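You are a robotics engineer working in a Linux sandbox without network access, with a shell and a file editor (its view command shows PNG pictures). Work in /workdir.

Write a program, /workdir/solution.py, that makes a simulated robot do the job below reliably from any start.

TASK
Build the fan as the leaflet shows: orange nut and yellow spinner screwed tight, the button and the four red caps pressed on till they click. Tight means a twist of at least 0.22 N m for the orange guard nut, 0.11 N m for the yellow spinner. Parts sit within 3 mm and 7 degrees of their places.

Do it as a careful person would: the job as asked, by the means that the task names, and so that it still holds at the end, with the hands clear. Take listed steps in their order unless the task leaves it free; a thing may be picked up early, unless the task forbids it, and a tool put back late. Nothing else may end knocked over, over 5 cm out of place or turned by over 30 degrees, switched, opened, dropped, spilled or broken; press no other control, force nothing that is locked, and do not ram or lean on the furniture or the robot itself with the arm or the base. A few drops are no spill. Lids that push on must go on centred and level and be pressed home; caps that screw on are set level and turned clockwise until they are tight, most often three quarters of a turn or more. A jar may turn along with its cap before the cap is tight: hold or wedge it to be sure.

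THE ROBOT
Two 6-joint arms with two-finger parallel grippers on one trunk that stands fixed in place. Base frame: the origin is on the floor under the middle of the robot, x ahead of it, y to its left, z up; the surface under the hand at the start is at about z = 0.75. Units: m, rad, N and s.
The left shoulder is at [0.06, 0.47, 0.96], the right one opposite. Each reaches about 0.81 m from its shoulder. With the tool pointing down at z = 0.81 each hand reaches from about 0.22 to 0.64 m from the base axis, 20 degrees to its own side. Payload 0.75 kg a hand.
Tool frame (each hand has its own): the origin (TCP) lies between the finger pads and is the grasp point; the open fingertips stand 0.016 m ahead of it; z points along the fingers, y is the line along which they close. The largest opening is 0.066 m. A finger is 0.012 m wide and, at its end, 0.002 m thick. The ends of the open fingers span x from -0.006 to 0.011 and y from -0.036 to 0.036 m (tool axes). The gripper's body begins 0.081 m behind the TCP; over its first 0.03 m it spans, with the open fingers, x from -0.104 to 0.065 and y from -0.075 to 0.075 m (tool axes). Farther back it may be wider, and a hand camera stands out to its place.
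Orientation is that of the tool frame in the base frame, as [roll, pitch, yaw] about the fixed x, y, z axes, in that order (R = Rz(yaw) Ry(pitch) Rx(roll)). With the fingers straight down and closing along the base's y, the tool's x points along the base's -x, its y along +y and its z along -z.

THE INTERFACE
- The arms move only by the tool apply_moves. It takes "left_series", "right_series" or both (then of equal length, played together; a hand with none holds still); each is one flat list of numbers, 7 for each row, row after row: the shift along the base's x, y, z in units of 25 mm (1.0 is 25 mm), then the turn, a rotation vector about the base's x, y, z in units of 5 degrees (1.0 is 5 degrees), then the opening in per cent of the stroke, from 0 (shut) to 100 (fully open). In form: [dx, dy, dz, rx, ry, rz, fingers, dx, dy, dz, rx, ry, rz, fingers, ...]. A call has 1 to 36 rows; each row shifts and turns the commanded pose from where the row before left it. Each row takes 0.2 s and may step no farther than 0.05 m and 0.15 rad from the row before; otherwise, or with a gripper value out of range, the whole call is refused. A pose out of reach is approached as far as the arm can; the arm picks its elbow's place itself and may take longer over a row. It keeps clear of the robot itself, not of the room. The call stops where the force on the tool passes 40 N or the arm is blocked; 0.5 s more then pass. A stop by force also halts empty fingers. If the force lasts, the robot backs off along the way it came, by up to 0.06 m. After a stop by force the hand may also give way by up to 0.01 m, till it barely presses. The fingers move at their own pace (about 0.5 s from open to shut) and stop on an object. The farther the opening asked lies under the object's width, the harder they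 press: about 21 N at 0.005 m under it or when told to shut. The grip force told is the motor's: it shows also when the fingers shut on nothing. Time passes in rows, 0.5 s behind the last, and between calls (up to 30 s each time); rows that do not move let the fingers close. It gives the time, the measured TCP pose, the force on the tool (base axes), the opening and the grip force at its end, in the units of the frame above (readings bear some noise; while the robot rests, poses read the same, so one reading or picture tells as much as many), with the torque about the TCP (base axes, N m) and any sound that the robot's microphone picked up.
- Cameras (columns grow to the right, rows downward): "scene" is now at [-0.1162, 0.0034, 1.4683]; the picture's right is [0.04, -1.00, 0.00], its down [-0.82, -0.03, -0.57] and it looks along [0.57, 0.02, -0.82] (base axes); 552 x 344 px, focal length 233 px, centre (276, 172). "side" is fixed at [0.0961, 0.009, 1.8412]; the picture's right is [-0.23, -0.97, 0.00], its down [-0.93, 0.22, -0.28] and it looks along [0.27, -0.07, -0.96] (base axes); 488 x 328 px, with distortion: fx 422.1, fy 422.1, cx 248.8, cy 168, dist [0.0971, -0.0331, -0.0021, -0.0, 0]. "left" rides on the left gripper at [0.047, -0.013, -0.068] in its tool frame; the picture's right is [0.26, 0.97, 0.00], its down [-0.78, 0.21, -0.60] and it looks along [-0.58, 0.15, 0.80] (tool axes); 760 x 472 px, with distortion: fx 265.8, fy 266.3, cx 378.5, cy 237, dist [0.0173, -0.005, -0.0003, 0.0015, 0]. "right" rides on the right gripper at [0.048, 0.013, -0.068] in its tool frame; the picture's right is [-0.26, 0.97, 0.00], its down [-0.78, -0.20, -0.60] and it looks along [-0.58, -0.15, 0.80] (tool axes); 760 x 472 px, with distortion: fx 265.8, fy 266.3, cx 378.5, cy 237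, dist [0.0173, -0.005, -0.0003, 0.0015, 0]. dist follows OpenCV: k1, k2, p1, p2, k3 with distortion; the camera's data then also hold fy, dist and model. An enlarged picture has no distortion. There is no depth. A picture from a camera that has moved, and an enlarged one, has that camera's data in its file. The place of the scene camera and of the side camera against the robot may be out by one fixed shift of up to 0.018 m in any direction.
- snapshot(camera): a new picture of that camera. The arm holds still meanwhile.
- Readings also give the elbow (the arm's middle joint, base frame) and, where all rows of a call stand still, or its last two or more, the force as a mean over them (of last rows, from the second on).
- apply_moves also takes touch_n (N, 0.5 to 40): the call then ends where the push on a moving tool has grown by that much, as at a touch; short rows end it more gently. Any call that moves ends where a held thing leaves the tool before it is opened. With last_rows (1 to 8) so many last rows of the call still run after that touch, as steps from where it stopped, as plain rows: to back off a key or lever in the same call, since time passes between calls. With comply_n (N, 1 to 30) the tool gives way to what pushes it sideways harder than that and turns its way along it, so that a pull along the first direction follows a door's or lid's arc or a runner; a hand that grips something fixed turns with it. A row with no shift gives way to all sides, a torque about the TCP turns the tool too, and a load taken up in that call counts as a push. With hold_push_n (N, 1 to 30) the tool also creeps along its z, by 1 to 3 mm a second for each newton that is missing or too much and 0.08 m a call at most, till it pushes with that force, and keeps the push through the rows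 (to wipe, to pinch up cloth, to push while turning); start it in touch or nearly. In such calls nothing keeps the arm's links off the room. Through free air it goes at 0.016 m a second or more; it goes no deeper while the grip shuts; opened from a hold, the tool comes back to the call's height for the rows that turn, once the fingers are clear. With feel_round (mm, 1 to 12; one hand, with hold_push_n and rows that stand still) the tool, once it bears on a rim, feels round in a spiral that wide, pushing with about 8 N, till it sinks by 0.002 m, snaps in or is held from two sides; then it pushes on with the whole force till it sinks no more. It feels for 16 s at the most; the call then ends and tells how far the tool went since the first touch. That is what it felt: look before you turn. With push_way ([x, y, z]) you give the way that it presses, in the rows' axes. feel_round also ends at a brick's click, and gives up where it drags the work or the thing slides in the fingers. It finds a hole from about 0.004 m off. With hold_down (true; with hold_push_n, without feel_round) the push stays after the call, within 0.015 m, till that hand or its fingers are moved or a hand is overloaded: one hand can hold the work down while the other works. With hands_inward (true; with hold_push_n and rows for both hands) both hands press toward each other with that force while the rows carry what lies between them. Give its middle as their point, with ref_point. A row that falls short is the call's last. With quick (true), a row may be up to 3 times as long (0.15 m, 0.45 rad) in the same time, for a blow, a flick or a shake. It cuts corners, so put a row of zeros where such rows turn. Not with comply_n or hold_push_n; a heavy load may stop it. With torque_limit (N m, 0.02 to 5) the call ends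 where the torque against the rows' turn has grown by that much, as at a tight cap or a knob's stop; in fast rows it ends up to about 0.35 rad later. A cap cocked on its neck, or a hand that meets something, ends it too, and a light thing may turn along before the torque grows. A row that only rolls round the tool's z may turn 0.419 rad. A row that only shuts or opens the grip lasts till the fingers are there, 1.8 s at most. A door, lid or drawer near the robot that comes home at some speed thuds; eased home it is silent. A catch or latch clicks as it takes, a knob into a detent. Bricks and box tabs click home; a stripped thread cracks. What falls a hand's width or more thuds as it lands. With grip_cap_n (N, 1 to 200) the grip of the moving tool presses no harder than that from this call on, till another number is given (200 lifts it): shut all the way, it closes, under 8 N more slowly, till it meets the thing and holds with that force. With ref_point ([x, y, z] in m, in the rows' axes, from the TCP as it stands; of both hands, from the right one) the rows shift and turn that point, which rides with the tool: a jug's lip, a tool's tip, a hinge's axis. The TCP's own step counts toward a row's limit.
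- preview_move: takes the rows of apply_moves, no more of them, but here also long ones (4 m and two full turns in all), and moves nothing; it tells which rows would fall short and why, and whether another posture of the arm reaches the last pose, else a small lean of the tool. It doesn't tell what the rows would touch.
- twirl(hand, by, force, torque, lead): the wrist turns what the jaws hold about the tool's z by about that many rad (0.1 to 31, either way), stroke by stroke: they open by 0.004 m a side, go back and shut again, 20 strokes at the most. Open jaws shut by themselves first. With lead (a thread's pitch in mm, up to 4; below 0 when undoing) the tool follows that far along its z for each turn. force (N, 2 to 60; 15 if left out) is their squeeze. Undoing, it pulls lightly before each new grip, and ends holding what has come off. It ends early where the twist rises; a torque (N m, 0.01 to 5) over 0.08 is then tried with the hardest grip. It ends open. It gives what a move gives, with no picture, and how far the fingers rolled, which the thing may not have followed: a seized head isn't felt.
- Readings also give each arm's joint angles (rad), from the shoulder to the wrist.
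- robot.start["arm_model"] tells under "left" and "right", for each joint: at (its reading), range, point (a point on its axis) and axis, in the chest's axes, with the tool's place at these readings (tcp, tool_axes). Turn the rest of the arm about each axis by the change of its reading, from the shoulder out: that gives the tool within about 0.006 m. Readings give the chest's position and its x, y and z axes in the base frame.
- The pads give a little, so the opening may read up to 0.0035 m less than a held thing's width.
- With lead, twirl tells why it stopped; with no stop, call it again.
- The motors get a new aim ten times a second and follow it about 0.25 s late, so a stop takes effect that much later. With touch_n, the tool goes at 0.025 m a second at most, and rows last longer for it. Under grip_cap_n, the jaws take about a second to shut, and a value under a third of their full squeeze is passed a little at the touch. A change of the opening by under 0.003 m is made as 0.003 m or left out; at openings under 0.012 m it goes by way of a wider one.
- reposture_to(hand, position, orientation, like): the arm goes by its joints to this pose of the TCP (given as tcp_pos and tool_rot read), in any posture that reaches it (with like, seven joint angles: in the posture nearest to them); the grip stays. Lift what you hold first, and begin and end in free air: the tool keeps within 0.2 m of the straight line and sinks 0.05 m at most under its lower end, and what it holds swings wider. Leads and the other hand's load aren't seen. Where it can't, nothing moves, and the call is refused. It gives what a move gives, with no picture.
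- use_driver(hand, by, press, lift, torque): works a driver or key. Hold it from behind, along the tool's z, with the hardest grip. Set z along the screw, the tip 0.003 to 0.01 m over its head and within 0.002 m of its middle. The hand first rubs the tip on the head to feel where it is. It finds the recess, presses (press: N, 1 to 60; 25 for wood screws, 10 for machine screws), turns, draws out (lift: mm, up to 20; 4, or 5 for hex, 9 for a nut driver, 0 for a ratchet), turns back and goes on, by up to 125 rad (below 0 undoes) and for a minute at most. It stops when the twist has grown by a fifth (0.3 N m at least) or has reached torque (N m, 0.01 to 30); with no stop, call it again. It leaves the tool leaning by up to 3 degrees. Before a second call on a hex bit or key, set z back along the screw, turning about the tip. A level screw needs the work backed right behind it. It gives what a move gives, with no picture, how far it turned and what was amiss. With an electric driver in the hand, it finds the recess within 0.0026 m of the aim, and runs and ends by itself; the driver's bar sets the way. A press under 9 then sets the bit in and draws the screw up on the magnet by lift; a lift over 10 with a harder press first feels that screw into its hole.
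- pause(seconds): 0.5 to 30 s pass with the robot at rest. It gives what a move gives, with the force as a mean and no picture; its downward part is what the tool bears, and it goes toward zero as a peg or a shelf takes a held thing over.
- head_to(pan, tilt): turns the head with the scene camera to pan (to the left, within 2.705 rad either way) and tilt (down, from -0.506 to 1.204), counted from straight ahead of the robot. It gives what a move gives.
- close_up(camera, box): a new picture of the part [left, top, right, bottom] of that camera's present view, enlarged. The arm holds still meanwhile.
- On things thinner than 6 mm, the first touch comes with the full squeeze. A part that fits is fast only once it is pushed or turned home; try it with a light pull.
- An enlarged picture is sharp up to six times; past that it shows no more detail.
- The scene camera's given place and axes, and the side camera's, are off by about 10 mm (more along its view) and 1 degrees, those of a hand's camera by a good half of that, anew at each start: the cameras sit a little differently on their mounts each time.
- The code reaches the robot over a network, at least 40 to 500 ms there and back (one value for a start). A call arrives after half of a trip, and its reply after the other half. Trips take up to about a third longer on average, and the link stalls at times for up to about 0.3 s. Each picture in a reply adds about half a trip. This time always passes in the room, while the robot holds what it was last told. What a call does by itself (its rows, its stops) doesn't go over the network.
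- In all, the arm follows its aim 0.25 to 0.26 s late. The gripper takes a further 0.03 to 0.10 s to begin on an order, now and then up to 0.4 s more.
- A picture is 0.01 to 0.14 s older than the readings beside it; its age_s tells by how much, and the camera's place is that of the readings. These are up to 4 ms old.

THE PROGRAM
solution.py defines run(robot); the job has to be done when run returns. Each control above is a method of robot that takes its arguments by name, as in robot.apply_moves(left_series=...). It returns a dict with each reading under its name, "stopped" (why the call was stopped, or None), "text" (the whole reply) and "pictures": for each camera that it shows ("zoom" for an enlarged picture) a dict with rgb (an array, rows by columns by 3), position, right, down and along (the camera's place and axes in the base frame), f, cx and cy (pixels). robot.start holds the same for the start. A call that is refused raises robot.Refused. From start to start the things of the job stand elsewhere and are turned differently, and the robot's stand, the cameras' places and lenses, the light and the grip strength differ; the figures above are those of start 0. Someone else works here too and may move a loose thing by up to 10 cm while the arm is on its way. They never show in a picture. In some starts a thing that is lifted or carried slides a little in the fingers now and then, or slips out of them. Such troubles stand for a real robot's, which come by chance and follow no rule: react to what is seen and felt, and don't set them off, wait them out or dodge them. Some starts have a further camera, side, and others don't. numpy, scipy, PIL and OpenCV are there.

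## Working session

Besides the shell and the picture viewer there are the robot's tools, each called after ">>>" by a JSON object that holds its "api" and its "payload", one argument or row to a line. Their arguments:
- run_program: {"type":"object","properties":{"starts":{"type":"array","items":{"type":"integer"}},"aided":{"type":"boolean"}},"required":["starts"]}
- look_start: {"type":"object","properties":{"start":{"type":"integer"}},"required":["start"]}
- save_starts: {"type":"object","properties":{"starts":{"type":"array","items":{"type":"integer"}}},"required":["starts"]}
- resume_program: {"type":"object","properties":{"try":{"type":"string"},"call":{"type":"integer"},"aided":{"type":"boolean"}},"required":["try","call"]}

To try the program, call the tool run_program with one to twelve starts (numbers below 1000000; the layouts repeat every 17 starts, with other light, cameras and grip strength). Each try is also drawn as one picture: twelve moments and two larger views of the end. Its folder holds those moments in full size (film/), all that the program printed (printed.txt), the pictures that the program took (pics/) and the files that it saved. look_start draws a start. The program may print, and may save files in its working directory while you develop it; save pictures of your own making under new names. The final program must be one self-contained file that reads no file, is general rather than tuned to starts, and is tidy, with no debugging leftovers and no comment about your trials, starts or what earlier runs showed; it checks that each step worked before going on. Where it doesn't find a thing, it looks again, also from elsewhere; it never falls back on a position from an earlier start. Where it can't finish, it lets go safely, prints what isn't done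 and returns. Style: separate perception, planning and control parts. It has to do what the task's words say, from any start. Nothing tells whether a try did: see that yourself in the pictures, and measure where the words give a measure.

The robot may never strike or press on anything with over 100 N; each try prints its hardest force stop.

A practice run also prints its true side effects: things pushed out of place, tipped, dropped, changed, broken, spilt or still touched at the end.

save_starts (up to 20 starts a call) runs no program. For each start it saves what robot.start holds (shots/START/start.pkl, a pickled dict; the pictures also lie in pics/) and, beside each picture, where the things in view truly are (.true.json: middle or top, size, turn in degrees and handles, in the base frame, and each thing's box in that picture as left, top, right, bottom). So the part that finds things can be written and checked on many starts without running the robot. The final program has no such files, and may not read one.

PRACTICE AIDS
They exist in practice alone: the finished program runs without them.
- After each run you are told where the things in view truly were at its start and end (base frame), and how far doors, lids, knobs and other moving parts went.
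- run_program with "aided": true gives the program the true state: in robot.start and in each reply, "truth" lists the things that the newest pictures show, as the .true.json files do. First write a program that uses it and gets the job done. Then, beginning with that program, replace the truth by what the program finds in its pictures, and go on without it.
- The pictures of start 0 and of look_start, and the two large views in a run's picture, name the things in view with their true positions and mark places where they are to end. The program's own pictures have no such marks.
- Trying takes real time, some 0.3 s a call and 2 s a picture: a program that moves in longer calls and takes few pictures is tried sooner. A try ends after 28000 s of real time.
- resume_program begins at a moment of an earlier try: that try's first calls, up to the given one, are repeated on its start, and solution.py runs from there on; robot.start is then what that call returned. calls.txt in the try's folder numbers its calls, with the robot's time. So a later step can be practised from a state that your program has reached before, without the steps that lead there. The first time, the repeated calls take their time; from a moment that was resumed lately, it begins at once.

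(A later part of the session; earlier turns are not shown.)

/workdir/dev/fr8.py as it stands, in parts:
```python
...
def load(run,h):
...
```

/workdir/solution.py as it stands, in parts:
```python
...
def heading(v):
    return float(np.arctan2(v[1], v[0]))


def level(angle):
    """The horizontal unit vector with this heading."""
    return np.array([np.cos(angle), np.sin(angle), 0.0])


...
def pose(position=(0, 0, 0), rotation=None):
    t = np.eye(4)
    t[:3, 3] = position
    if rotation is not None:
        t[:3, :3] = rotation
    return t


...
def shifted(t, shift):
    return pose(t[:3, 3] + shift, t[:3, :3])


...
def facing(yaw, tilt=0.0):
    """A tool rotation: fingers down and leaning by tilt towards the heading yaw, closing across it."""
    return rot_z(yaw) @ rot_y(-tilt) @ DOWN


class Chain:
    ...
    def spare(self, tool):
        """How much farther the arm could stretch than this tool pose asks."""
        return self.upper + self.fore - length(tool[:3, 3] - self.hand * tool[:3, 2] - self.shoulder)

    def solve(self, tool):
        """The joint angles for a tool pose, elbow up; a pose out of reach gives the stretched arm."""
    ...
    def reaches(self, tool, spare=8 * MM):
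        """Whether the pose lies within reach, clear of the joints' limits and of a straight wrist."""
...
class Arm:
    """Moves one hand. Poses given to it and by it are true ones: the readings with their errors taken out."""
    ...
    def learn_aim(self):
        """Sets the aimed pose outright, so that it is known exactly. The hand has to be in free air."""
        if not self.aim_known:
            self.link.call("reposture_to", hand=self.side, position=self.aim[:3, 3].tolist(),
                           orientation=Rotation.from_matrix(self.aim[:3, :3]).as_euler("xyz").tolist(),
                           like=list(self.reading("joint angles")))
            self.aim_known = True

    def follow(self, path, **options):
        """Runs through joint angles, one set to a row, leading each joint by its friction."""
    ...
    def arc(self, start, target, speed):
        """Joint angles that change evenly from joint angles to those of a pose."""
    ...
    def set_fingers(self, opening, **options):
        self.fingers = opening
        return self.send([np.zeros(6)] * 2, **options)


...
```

```bash
cd /workdir; python dev/lay.py; ls shots/0 shots/0/pics; cat shots/0/pics/000_scene.true.json | head -c 2500; ls runs | tail -5
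```

```text
 0 board 0.445,0.010 shaft 0.55,-0.02 toe -159 L0.69 R0.67 |gua L0.47 R0.90 |pro L0.43 R0.71 |gua L0.94 R0.42 |nut L0.83 R0.58 |but L0.78 R0.48 |spi L0.68 R0.38 caps R0.39,0.27,0.41,0.31
 1 board 0.495,0.160 shaft 0.54,0.13 toe    3 L0.59 R0.77 |gua L0.49 R1.05 |pro L0.39 R0.86 |gua L0.78 R0.59 |nut L0.69 R0.72 |but L0.39 R0.73 |spi L0.69 R0.42 caps R0.50,0.45,0.49,0.47
 2 board 0.495,0.160 shaft 0.54,0.16 toe -180 L0.57 R0.79 |gua L0.49 R1.05 |pro L0.39 R0.86 |gua L0.83 R0.59 |nut L0.69 R0.67 |but L0.65 R0.44 |spi L0.63 R0.60 caps R0.61,0.36,0.49,0.44
 3 board 0.494,0.063 shaft 0.53,0.07 toe -180 L0.62 R0.71 |gua L0.50 R0.97 |pro L0.44 R0.78 |gua L0.91 R0.55 |nut L0.79 R0.68 |but L0.48 R0.64 |spi L0.61 R0.52 caps R0.29,0.41,0.41,0.37
 4 board 0.445,0.110 shaft 0.51,0.08 toe    6 L0.59 R0.71 |gua L0.44 R1.06 |pro L0.37 R0.80 |gua L0.82 R0.52 |nut L0.70 R0.65 |but L0.59 R0.45 |spi L0.50 R0.56 caps R0.70,0.30,0.42,0.33
 5 board 0.545,0.060 shaft 0.56,0.05 toe -178 L0.66 R0.72 |gua L0.55 R0.99 |pro L0.48 R0.80 |gua L0.89 R0.59 |nut L0.84 R0.71 |but L0.66 R0.52 |spi L0.78 R0.62 caps R0.38,0.41,0.47,0.49
 6 board 0.445,-0.040 shaft 0.49,-0.04 toe -180 L0.66 R0.61 |gua L0.57 R0.81 |pro L0.47 R0.66 |gua L1.01 R0.41 |nut L0.80 R0.54 |but L0.59 R0.46 |spi L0.64 R0.42 caps R0.34,0.40,0.25,0.26
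 7 board 0.495,0.110 shaft 0.46,0.10 toe   -8 L0.54 R0.69 |gua L0.49 R1.01 |pro L0.41 R0.82 |gua L0.91 R0.61 |nut L0.73 R0.68 |but L0.64 R0.60 |spi L0.65 R0.49 caps R0.39,0.35,0.54,0.43
 8 board 0.545,0.010 shaft 0.59,0.01 toe -180 L0.70 R0.71 |gua L0.55 R0.99 |pro L0.51 R0.76 |gua L1.00 R0.59 |nut L0.82 R0.65 |but L0.74 R0.55 |spi L0.73 R0.48 caps R0.58,0.41,0.42,0.41
 9 board 0.445,-0.040 shaft 0.49,-0.04 toe -180 L0.66 R0.61 |gua L0.49 R0.85 |pro L0.47 R0.66 |gua L0.99 R0.51 |nut L0.84 R0.60 |but L0.53 R0.52 |spi L0.63 R0.43 caps R0.24,0.33,0.34,0.28
10 board 0.495,0.110 shaft 0.54,0.11 toe -180 L0.60 R0.75 |gua L0.49 R1.01 |pro L0.34 R0.87 |gua L0.88 R0.60 |nut L0.74 R0.68 |but L0.49 R0.61 |spi L0.63 R0.47 caps R0.54,0.42,0.46,0.40
11 board 0.445,0.010 shaft 0.53,-0.01 toe   89 L0.67 R0.65 |gua L0.47 R0.90 |pro L0.43 R0.71 |gua L0.97 R0.51 |nut L0.80 R0.54 |but L0.68 R0.37 |spi L0.54 R0.51 caps R0.52,0.35,0.41,0.29
12 board 0.445,0.160 shaft 0.57,0.16 toe -180 L0.59 R0.81 |gua L0.44 R1.03 |pro L0.35 R0.84 |gua L0.85 R0.55 |nut L0.68 R0.67 |but L0.54 R0.51 |spi L0.55 R0.56 caps R0.63,0.39,0.36,0.48
13 board 0.445,0.160 shaft 0.48,0.16 toe -180 L0.52 R0.76 |gua L0.44 R1.03 |pro L0.35 R0.84 |gua L0.77 R0.56 |nut L0.68 R0.69 |but L0.57 R0.49 |spi L0.36 R0.71 caps R0.59,0.51,0.42,0.34
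14 board 0.445,0.110 shaft 0.49,0.11 toe -180 L0.56 R0.72 |gua L0.44 R1.06 |pro L0.43 R0.85 |gua L0.88 R0.51 |nut L0.78 R0.64 |but L0.65 R0.53 |spi L0.61 R0.50 caps R0.40,0.54,0.58,0.34
15 board 0.445,0.060 shaft 0.49,0.06 toe -180 L0.59 R0.68 |gua L0.44 R0.98 |pro L0.40 R0.75 |gua L0.87 R0.52 |nut L0.76 R0.63 |but L0.76 R0.32 |spi L0.61 R0.51 caps R0.60,0.30,0.42,0.37
16 board 0.445,0.010 shaft 0.49,0.01 toe -180 L0.63 R0.64 |gua L0.47 R0.90 |pro L0.43 R0.71 |gua L0.93 R0.50 |nut L0.82 R0.64 |but L0.55 R0.53 |spi L0.69 R0.43 caps R0.56,0.33,0.37,0.35
shots/0:
pics
start.pkl

shots/0/pics:
000_left.json
000_left.png
000_left.true.json
000_right.json
000_right.png
000_right.true.json
000_scene.json
000_scene.png
000_scene.true.json
000_side.json
000_side.png
000_side.true.json
{"time_s": 0.0, "things": [{"name": "fan foot with motor", "centre": [0.523, -0.029, 0.835], "size": [0.127, 0.191, 0.156], "yaw": -69.0, "tilt": 0, "foot_top_z": [0.757, 0.913], "box": [271, 120, 308, 165]}, {"name": "rear guard", "centre": [0.5, 0.31, 0.785], "size": [0.176, 0.176, 0.055], "yaw": -90.0, "tilt": 0, "foot_top_z": [0.757, 0.812], "box": [190, 128, 228, 163]}, {"name": "blue propeller", "centre": [0.37, 0.165, 0.771], "size": [0.142, 0.142, 0.028], "yaw": -90.0, "tilt": 0, "foot_top_z": [0.757, 0.785], "box": [219, 161, 258, 192]}, {"name": "front guard", "centre": [0.471, -0.379, 0.785], "size": [0.176, 0.176, 0.056], "yaw": -17.0, "tilt": 0, "foot_top_z": [0.757, 0.813], "box": [356, 141, 402, 181]}, {"name": "black push button", "centre": [0.455, -0.199, 0.766], "size": [0.022, 0.022, 0.017], "yaw": 150.0, "tilt": 0, "foot_top_z": [0.757, 0.774], "box": [331, 157, 337, 164]}, {"name": "orange guard nut", "centre": [0.57, -0.19, 0.764], "size": [0.048, 0.048, 0.014], "yaw": 85.0, "tilt":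 0, "foot_top_z": [0.757, 0.771], "box": [323, 134, 335, 145]}, {"name": "yellow spinner", "centre": [0.291, -0.168, 0.768], "size": [0.027, 0.027, 0.021], "yaw": 87.0, "tilt": 0, "foot_top_z": [0.757, 0.778], "box": [326, 193, 334, 202]}, {"name": "red guard cap", "centre": [0.275, -0.148, 0.758], "size": [0.016, 0.016, 0.018], "yaw": 86.0, "tilt": 90, "foot_top_z": [0.747, 0.769]}, {"name": "red guard cap", "centre": [0.311, -0.371, 0.766], "size": [0.016, 0.016, 0.018], "yaw": 111.0, "tilt": 0, "foot_top_z": [0.757, 0.775]}, {"name": "red guard cap", "centre": [0.39, -0.234, 0.766], "size": [0.016, 0.016, 0.018], "yaw": 35.0, "tilt": 0, "foot_top_z": [0.757, 0.775]}, {"name": "red guard cap", "centre": [0.314, -0.29, 0.766], "size": [0.016, 0.016, 0.018], "yaw": 68.0, "tilt": 0, "foot_top_z": [0.757, 0.775]}, {"name": "fan parts board", "centre": [0.445, 0.01, 0.754], "size": [0.8, 0.31, 0.008], "yaw": -90.0, "tilt": 0, "foot_top_z": [0.75, 0.757], "box": [170, 133, 392, 201]}, {"name": "desk fan leaflet", "centre": [0.766, 0.008, 0.883], "size": [0.42, 0.193, 0.265], "yaw": -95.0, "tilt": 0, "foot_top_z": [0.75, 1.015], "box": [234, 45, 339, 128]}]}043_start16
044_start16
045_start16
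046_start16
047_start16
```

View /workdir/start0/pics/000_scene.png

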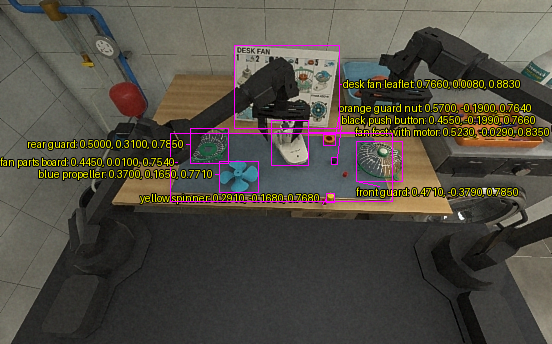

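```bash
cd /workdir; for r in 018 019 020 021; do echo "## $r"; cut -c1-330 runs/${r}_start16/printed.txt | head -24; done; head -c 900 runs/047_start16/calls.txt; echo; tail -3 runs/047_start16/calls.txt | cut -c1-300; ls -la --time-style=full-iso runs/047_start16 runs/046_start16 | head -30; python - <<'E'
import pickle
s=pickle.load(open('shots/0/start.pkl','rb')); print(s['arm_model']['left']['range']); print(list(s))
E
```

```text
## 018
## 019
model there
Traceback (most recent call last):
  File "solution.py", line 758, in run
    R.fingers=.05; R.move(up(R.tool,.1))
                   ~~~~~~^^^^^^^^^^^^^^^
  File "solution.py", line 642, in move
    return self.follow(self.line(self.angles, target, speed), **options)
           ~~~~~~~~~~~^^^^^^^^^^^^^^^^^^^^^^^^^^^^^^^^^^^^^^^^^^^^^^^^^^
  File "solution.py", line 613, in follow
    raise Setback(f"the {self.side} arm stopped: {reply['stopped'] or 'out of reach'}")
<run_path>.Setback: the right arm stopped: out of reach
## 020
model there
    foot 0.73/142 [485.9   9.5 755.8] ax [-0.4  0.2] yaw 179.9 hand [ 57.5  -2.4 140.1] [-28.8   0.8]
at 15 [485.9   8.9 869.1] o50 g0 [7.6, 4.8, 2.9] [-0.12, -0.07, 0.12] 
    foot 0.60/118 [485.4   9.3 755.4] ax [-0.3  0.2] yaw 179.8 hand [57.6  1.4 98.1] [-29.  -0.]
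shut 18 [484.9  11.1 871.9] o26 g33 [-0.9, -5.1, -0.1] [0.26, -0.27, 0.12] 
pause 19 [484.9  11.1 871.9] o26 g33 [0.0, -4.7, 0.5] [0.22, -0.2, 0.14] 
lift 20 [482.2   8.6 872. ] o26 g32 [1.3, -0.3, -6.1] [0.13, -0.37, 0.03] 
    foot 0.59/111 [480.9   6.  755.6] ax [-0.5  0. ] yaw 178.0 hand [ 59.4  -0.1 100.1] [-27.8   0. ]
lift 22 [479.7   7.1 871.8] o26 g33 [2.9, 1.6, -9.1] [0.16, -0.27, -0.05] 
    foot 0.60/113 [478.4   4.4 755.5] ax [-0.6 -0.1] yaw 178.2 hand [ 57.7  -0.1 101. ] [-26.8   0. ]
lift 24 [476.5   5.4 871.7] o26 g33 [0.4, -0.4, -13.4] [0.11, -0.38, 0.0] 
    foot 0.61/114 [475.1   2.4 755.3] ax [-0.6  0. ] yaw 178.1 hand [ 56.   -0.2 102.1] [-25.8   0.1]
pause 26 [473.3   7.6 872.6] o26 g32 [0.7, 1.9, -12.3] [0.09, -0.32, 0.02] 
Traceback (most recent call last):
  File "solution.py", line 771, in run
    r=R.move(up(G,.02)); rep('moved',R,r); F=locate(R,[shoot(R)],FOOT,R.tool@H,others=oth(F),tilt=.1,reach=10*MM); H=inverse(R.tool)@F;  G=F2@inverse(H)
  File "solution.py", line 642, in move
    return self.follow(self.line(self.angles, target, speed), **options)
           ~~~~~~~~~~~^^^^^^^^^^^^^^^^^^^^^^^^^^^^^^^^^^^^^^^^^^^^^^^^^^
  File "solution.py", line 613, in follow
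## 021
model there
lift 1 [481.9   7.7 871.8] o26 g33 [5.4, 4.6, -3.6] [0.0, -0.27, -0.18] 
lift 2 [477.6   5.1 871.8] o26 g33 [-1.3, -3.0, -9.5] [0.15, -0.33, -0.02] 
lift 3 [472.1   7.2 876.8] o26 g33 [-2.2, -2.4, -13.4] [0.14, -0.28, -0.03] 
lift 4 [472.    7.1 884.4] o26 g33 [1.1, 0.9, -15.3] [0.14, -0.32, -0.02] 
    foot 0.61/114 [468.5   2.  768.1] ax [0.4 1. ] yaw 178.0 hand [ 55.5  -0.1 102.3] [-25.5   0. ]
1 4.6 s apply_moves
2 7.6 s apply_moves
3 10.5 s apply_moves
4 11.9 s apply_moves
5 12.2 s close_up
6 13.7 s apply_moves
7 14.8 s apply_moves
8 15.9 s apply_moves
9 17.0 s apply_moves
10 18.0 s apply_moves
11 19.1 s apply_moves
12 20.2 s apply_moves
13 21.2 s apply_moves
14 22.3 s apply_moves
15 23.4 s apply_moves
16 24.5 s apply_moves
17 25.5 s apply_moves
18 26.6 s apply_moves
19 27.7 s apply_moves
20 28.8 s apply_moves
21 30.6 s apply_moves
22 32.3 s apply_moves
23 32.6 s close_up
24 38.3 s apply_moves
25 40.6 s apply_moves
26 41.7 s apply_moves
27 42.7 s apply_moves
28 45.1 s apply_moves
29 47.1 s apply_moves
30 51.8 s apply_moves
31 53.1 s apply_moves
32 53.4 s close_up
33 54.9 s apply_moves
34 56.0 s apply_moves
35 57.1 s apply_moves
36 58.1 s apply_moves
37 59.2 s apply_moves
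38 60.3 s apply_moves
39 61.4 s apply_moves
40 62.4 s apply_moves
41 63.5 s apply_moves
42 64.7 s apply_mo
1068 1468.7 s apply_moves
1069 1471.4 s apply_moves
1070 1471.8 s close_up
runs/046_start16:
total 8872
drwxr-xr-x  4 agent agent    4096 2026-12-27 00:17:51.646619276 +0000 .
drwxr-xr-x 49 agent agent    4096 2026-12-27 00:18:32.494620999 +0000 ..
-rw-r--r--  1 agent agent   19395 1970-01-01 00:00:00.000000000 +0000 calls.txt
drwxr-xr-x  2 agent agent    4096 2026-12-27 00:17:51.634619275 +0000 film
-rw-r--r--  1 agent agent 1180086 1970-01-01 00:00:00.000000000 +0000 film.png
-rw-r--r--  1 agent agent 7805326 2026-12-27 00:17:08.763477028 +0000 log.pkl
drwxr-xr-x  2 agent agent    4096 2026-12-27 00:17:08.746010316 +0000 pics
-rw-r--r--  1 agent agent     889 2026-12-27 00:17:07.018617393 +0000 printed.txt
-rw-r--r--  1 agent agent   49175 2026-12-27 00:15:27.129630014 +0000 solution.py

runs/047_start16:
total 28660
drwxr-xr-x  4 agent agent     4096 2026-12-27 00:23:35.370633773 +0000 .
drwxr-xr-x 49 agent agent     4096 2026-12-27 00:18:32.494620999 +0000 ..
-rw-r--r--  1 agent agent    25521 1970-01-01 00:00:00.000000000 +0000 calls.txt
drwxr-xr-x  2 agent agent     4096 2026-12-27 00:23:35.346633772 +0000 film
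-rw-r--r--  1 agent agent  1286270 1970-01-01 00:00:00.000000000 +0000 film.png
-rw-r--r--  1 agent agent 27947177 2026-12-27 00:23:05.214632502 +0000 log.pkl
drwxr-xr-x  2 agent agent     4096 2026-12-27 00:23:05.186833512 +0000 pics
-rw-r--r--  1 agent agent     4626 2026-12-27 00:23:05.198632501 +0000 printed.txt
-rw-r--r--  1 agent agent    49998 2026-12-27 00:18:32.497546749 +0000 solution.py
[[-3.05433, 3.05433], [-1.81514, 1.22173], [0.0, 0.0], [0.03491, 3.10669], [-3.05433, 3.05433], [-1.8326, 2.19911], [-3.05433, 3.05433]]
['stopped', 'text', 'time_s', 'left_tcp_pos', 'left_tool_rot', 'left_ft_force', 'left_torque', 'left_opening', 'left_finger_force', 'left_joint angles', 'left_elbow', 'right_tcp_pos', 'right_tool_rot', 'right_ft_force', 'right_torque', 'right_opening', 'right_finger_force', 'right_joint angles', 'right_elbow', 'chest position', 'chest axes', 'head pan, tilt', 'pictures', 'arm_model']cut: runs/018_start16/printed.txt: No such file or directory
```

View /workdir/shots/0/pics/000_side.png

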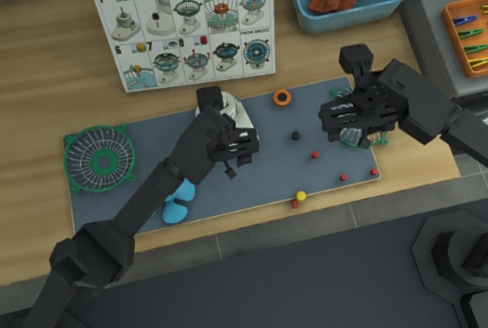

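```bash
cd /workdir; tail -3 runs/020_start16/printed.txt | cut -c1-400; python - <<'E'
import pickle
st,log=pickle.load(open('runs/020_start16/log.pkl','rb'))
for n,k,r in log[-2:]:
    print(n,{a:(len(b) if isinstance(b,list) else b) for a,b in k.items()}); print(r['text'][:900]); print(list(r))
import numpy as np
n,k,r=log[-1]; print(np.round(np.array(k['right_series']).reshape(-1,7),2))
E
cat runs/022_start16/printed.txt | cut -c1-200 | head -30; head -3 runs/022_start16/calls.txt; tail -1 runs/020_start16/calls.txt;  tail -1 runs/021_start16/calls.txt; grep -h -o "heard[^/]*" runs/*/printed.txt | sort | uniq -c | sort -rn | head
```

```text
  File "solution.py", line 613, in follow
    raise Setback(f"the {self.side} arm stopped: {reply['stopped'] or 'out of reach'}")
<run_path>.Setback: the right arm stopped: stopped in row 15 (right hand): the force on the tool passed its limit at 40 N (the readings are from after the stop); the commanded pose is now the measured one
close_up {'camera': 'side', 'box': 4}
2.19 times; it has an f, cx and cy of its own
['stopped', 'text', '2.19 times; it has an f, cx and cy of its own', 'truth', 'pictures']
apply_moves {'right_series': 105}
time_s: 145.9
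left_tcp_pos: [0.301, 0.334, 1.0583]
left_tool_rot: [3.138, 0.028, 3.109]
left_ft_force: [0.2, 0.3, -0.6]
left_torque: [-0.01, 0.02, 0.0]
left_opening: 0.066
left_finger_force: 0.0
left_joint angles: [0.525, -0.286, 0.0, 1.88, -0.017, 1.527, 0.492]
left_elbow: [0.036, 0.4842, 1.265]
right_tcp_pos: [0.413, -0.0276, 0.8742]
right_tool_rot: [3.138, 0.448, -2.178]
right_ft_force: [-8.2, -10.1, -0.7]
right_torque: [-0.21, -0.33, -0.18]
right_opening: 0.0265
right_finger_force: 32.8
right_joint angles: [0.883, 0.555, 0.0, 1.461, 0.061, 0.679, -0.122]
right_elbow: [0.192, -0.3091, 1.1829]
right joints allow a turn about the tool's z of: [3.142, -2.967]
chest position: [-0.0002, 0.0001, 0.96]
chest axes: [[1.0, 0.0, 0.0], [0.0, 1.0, 0.0], [0.0, 0.0, 1.0]]
head pan, tilt: [-0.11, 0.744]
stops so far: 1, the hardest at 40 N
stopped in row 15 (right hand): the force on the tool passed
['stopped', 'text', 'time_s', 'left_tcp_pos', 'left_tool_rot', 'left_ft_force', 'left_torque', 'left_opening', 'left_finger_force', 'left_joint angles', 'left_elbow', 'right_tcp_pos', 'right_tool_rot', 'right_ft_force', 'right_torque', 'right_opening', 'right_finger_force', 'right_joint angles', 'right_elbow', "right joints allow a turn about the tool's z of", 'chest position', 'chest axes', 'head pan, tilt', 'stops so far', 'stopped in row 15 (right hand)', 'truth', 'pictures']
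[[-0.25 -0.14 -0.08 -0.03  0.04  0.16  0.  ]
 [-0.19 -0.11  0.05  0.01  0.01  0.09  0.  ]
 [-0.19 -0.11  0.05 -0.    0.    0.09  0.  ]
 [-0.19 -0.11  0.05 -0.    0.    0.09  0.  ]
 [-0.19 -0.11  0.05 -0.    0.    0.09  0.  ]
 [-0.19 -0.11  0.05 -0.    0.    0.09  0.  ]
 [-0.19 -0.11  0.05 -0.    0.    0.09  0.  ]
 [-0.19 -0.11  0.05 -0.    0.    0.09  0.  ]
 [-0.19 -0.11  0.05 -0.    0.    0.09  0.  ]
 [-0.19 -0.11  0.05 -0.    0.    0.09  0.  ]
 [-0.19 -0.11  0.05 -0.    0.    0.09  0.  ]
 [-0.19 -0.11  0.05 -0.    0.    0.09  0.  ]
 [-0.19 -0.11  0.05 -0.    0.    0.09  0.  ]
 [-0.19 -0.11  0.05 -0.    0.    0.09  0.  ]
 [-0.19 -0.11  0.05 -0.    0.    0.09  0.  ]]
model there
    rear guard 0.82/209 [499.5 310.8 757.7] ax [ 0.1 -0.1] yaw -0.3 hand [  4.4 -85.6  87.9] [-0.3 -0.1]
at 13 [503.6 396.7 805. ] o30 g0 [1.2, 0.4, 3.0] [0.0, 0.13, -0.01] 
shut 14 [503.3 397.2 804.5] o5 g34 [-3.7, 1.4, 4.7] [-0.2, -0.15, -0.07] 
   held rear guard 0.76/155 [  2.4 -82.2  54.4] [ 0.1 -4.6]
lifted 16 [501.7 395.9 851. ] o5 g33 [1.4, 0.2, -5.2] [0.07, -0.12, 0.03] 
   held rear guard 0.89/506 [  2.4 -81.4  56. ] [ 0.1 -5.7]
    foot 0.47/80 [410.1 -29.7 756.7] ax [ 0.  -0.2] yaw -176.0 hand [  1.5 -69.5 218.3] [ 0.3 -4.7]
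miss [-0.1  1.3 67.7]
    rear guard 0.70/375 [410.7 -27.9 919.1] ax [ 0.2 -0.8] yaw 4.1 hand [-197.9   25.6  165.3] [-22.9  -0.3]
    foot 0.64/267 [411.8 -29.  755.9] ax [-0.3 -0. ] yaw -175.9 hand [-131.    23.4  314.2] [-23.2   0.4]
R miss [-0.7  1.1 68.3]
   held rear guard 0.87/462 [  2.3 -81.3  56. ] [ 0.1 -5.9]
    foot 0.39/75 [410.4 -30.6 756.6] ax [ 0.1 -0.1] yaw -176.1 hand [  1.4 -68.4 182.4] [ 0.2 -6. ]
miss [-0.5  0.4 32. ]
    rear guard 0.76/332 [411.  -28.8 883.4] ax [0.1 0.4] yaw 4.0 hand [-182.1   24.9  198. ] [-23.8   0.4]
    foot 0.69/205 [412.3 -28.  756.3] ax [-0.2 -0.1] yaw -175.5 hand [-131.3   23.8  314.6] [-23.3   0.4]
R miss [-0.9 -0.6 32.1]
miss [ 0.8 -0.9 25.2] [2.2, -1.4, 1.5]
miss [ 0.  -0.1 17.5] [2.8, -2.3, 1.7]
miss [-0.3  0.2 14.7] [2.5, -2.0, 2.4]
miss [ 0.  -0.2 13. ] [0.9, 0.1, 2.6]
miss [ 0.1 -0.3  8. ] [0.6, -0.2, 1.3]
miss [-0.1  0.   5.3] [0.5, -0.6, 2.9]
miss [ 0.2 -0.2  2.3] [0.7, -0.8, 3.2]
miss [0.7 0.4 0.6] [1.5, -1.1, 5.1]
miss [ 1.   1.2 -1.9] [3.2, -1.4, 8.1]
   held rear guard 0.77/399 [  3.2 -83.   52.6] [-0.8 -3.4]
miss [ 0.1 -0.2  1.7]
    rear guard 0.74/338 [411.3 -30.9 851.9] ax [-0.2  0.2] yaw -175.6 hand [-167.8   23.6  226.5] [-23.5   0.5]
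1 4.6 s apply_moves
2 7.6 s apply_moves
3 10.5 s apply_moves
102 145.9 s apply_moves
99 143.1 s close_up
      1 heard: snap
```

```bash
cd /workdir; cat > dev/s1.py <<'E'


import pickle
class DLink(Link):
    def __init__(s,robot): super().__init__(robot); s.log=[]
    def call(s,name,**k):
        r=super().call(name,**k); s.log.append((name,k,r)); return r
    def save(s): pickle.dump((s.robot.start,s.log),open('log.pkl','wb'))
def pull(ch,T):
    while ch.spare(T)<.015: T=shifted(T,-.01*level(heading(T[:3,3]-ch.shoulder)))
    return T
def run(robot):
    link=DLink(robot)
    try:
        arms=[Arm(link,h) for h in ('left','right')]
        for a,s in zip(arms,(1,-1)):
            a.learn_aim(); a.fingers=.066
            a.follow(a.arc(a.angles,pose([.27,s*.33,1.05],facing(-s*.2)),1))
        T={}
        for a,s in zip(arms,(1,-1)):
            r=link.call('snapshot',camera=a.side); tr=r['truth']
            for t in (tr['things'] if isinstance(tr,dict) else tr): T[t['name']]=np.array(t['centre'])
        link.call('snapshot',camera='scene')
        for a,s,n in zip(arms,(1,-1),('rear guard','front guard')):
            def look(P):
                P=pull(a.chain,P)
                if not a.chain.reaches(P): print('skip',a.side,a.chain.solve(P).round(2)); return
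                a.follow(a.arc(a.angles,P,1)); link.call('snapshot',camera=a.side)
            y0=T['fan parts board'][1]
            look(pose([.27,y0+s*.3,1.0],facing(0)))
            look(pose([.27,y0+s*.08,1.0],facing(0)))
            a.set_fingers(.03); link.call('close_up',camera=a.side,box=[250,160,510,322]); a.set_fingers(.066); link.call('close_up',camera=a.side,box=[200,130,560,354])
            for name,views in (('fan foot with motor',((0,0,.12,.99),(1.3,0,.12,.99),(-1.3,0,.12,.99),(0,.5,.14,.98))),
                               (n,((0,.4,.18,.92),(1.3,0,.1,.92),(2.5,0,.1,.92),(0,-.35,.03,.96),(-1.3,0,.1,.92),(-2.5,0,.1,.92)))):
                c=T[name]; y=heading(c-a.chain.shoulder)
                for d,t,b,z in views: look(pose([*(c-b*level(y+d))[:2],z],facing(y+d,t)))
            a.follow(a.arc(a.angles,pose([.27,s*.33,1.05],facing(-s*.2)),1))
    finally: link.save()
E
cat src/* dev/s1.py > solution.py
```

```text
(no output)
```

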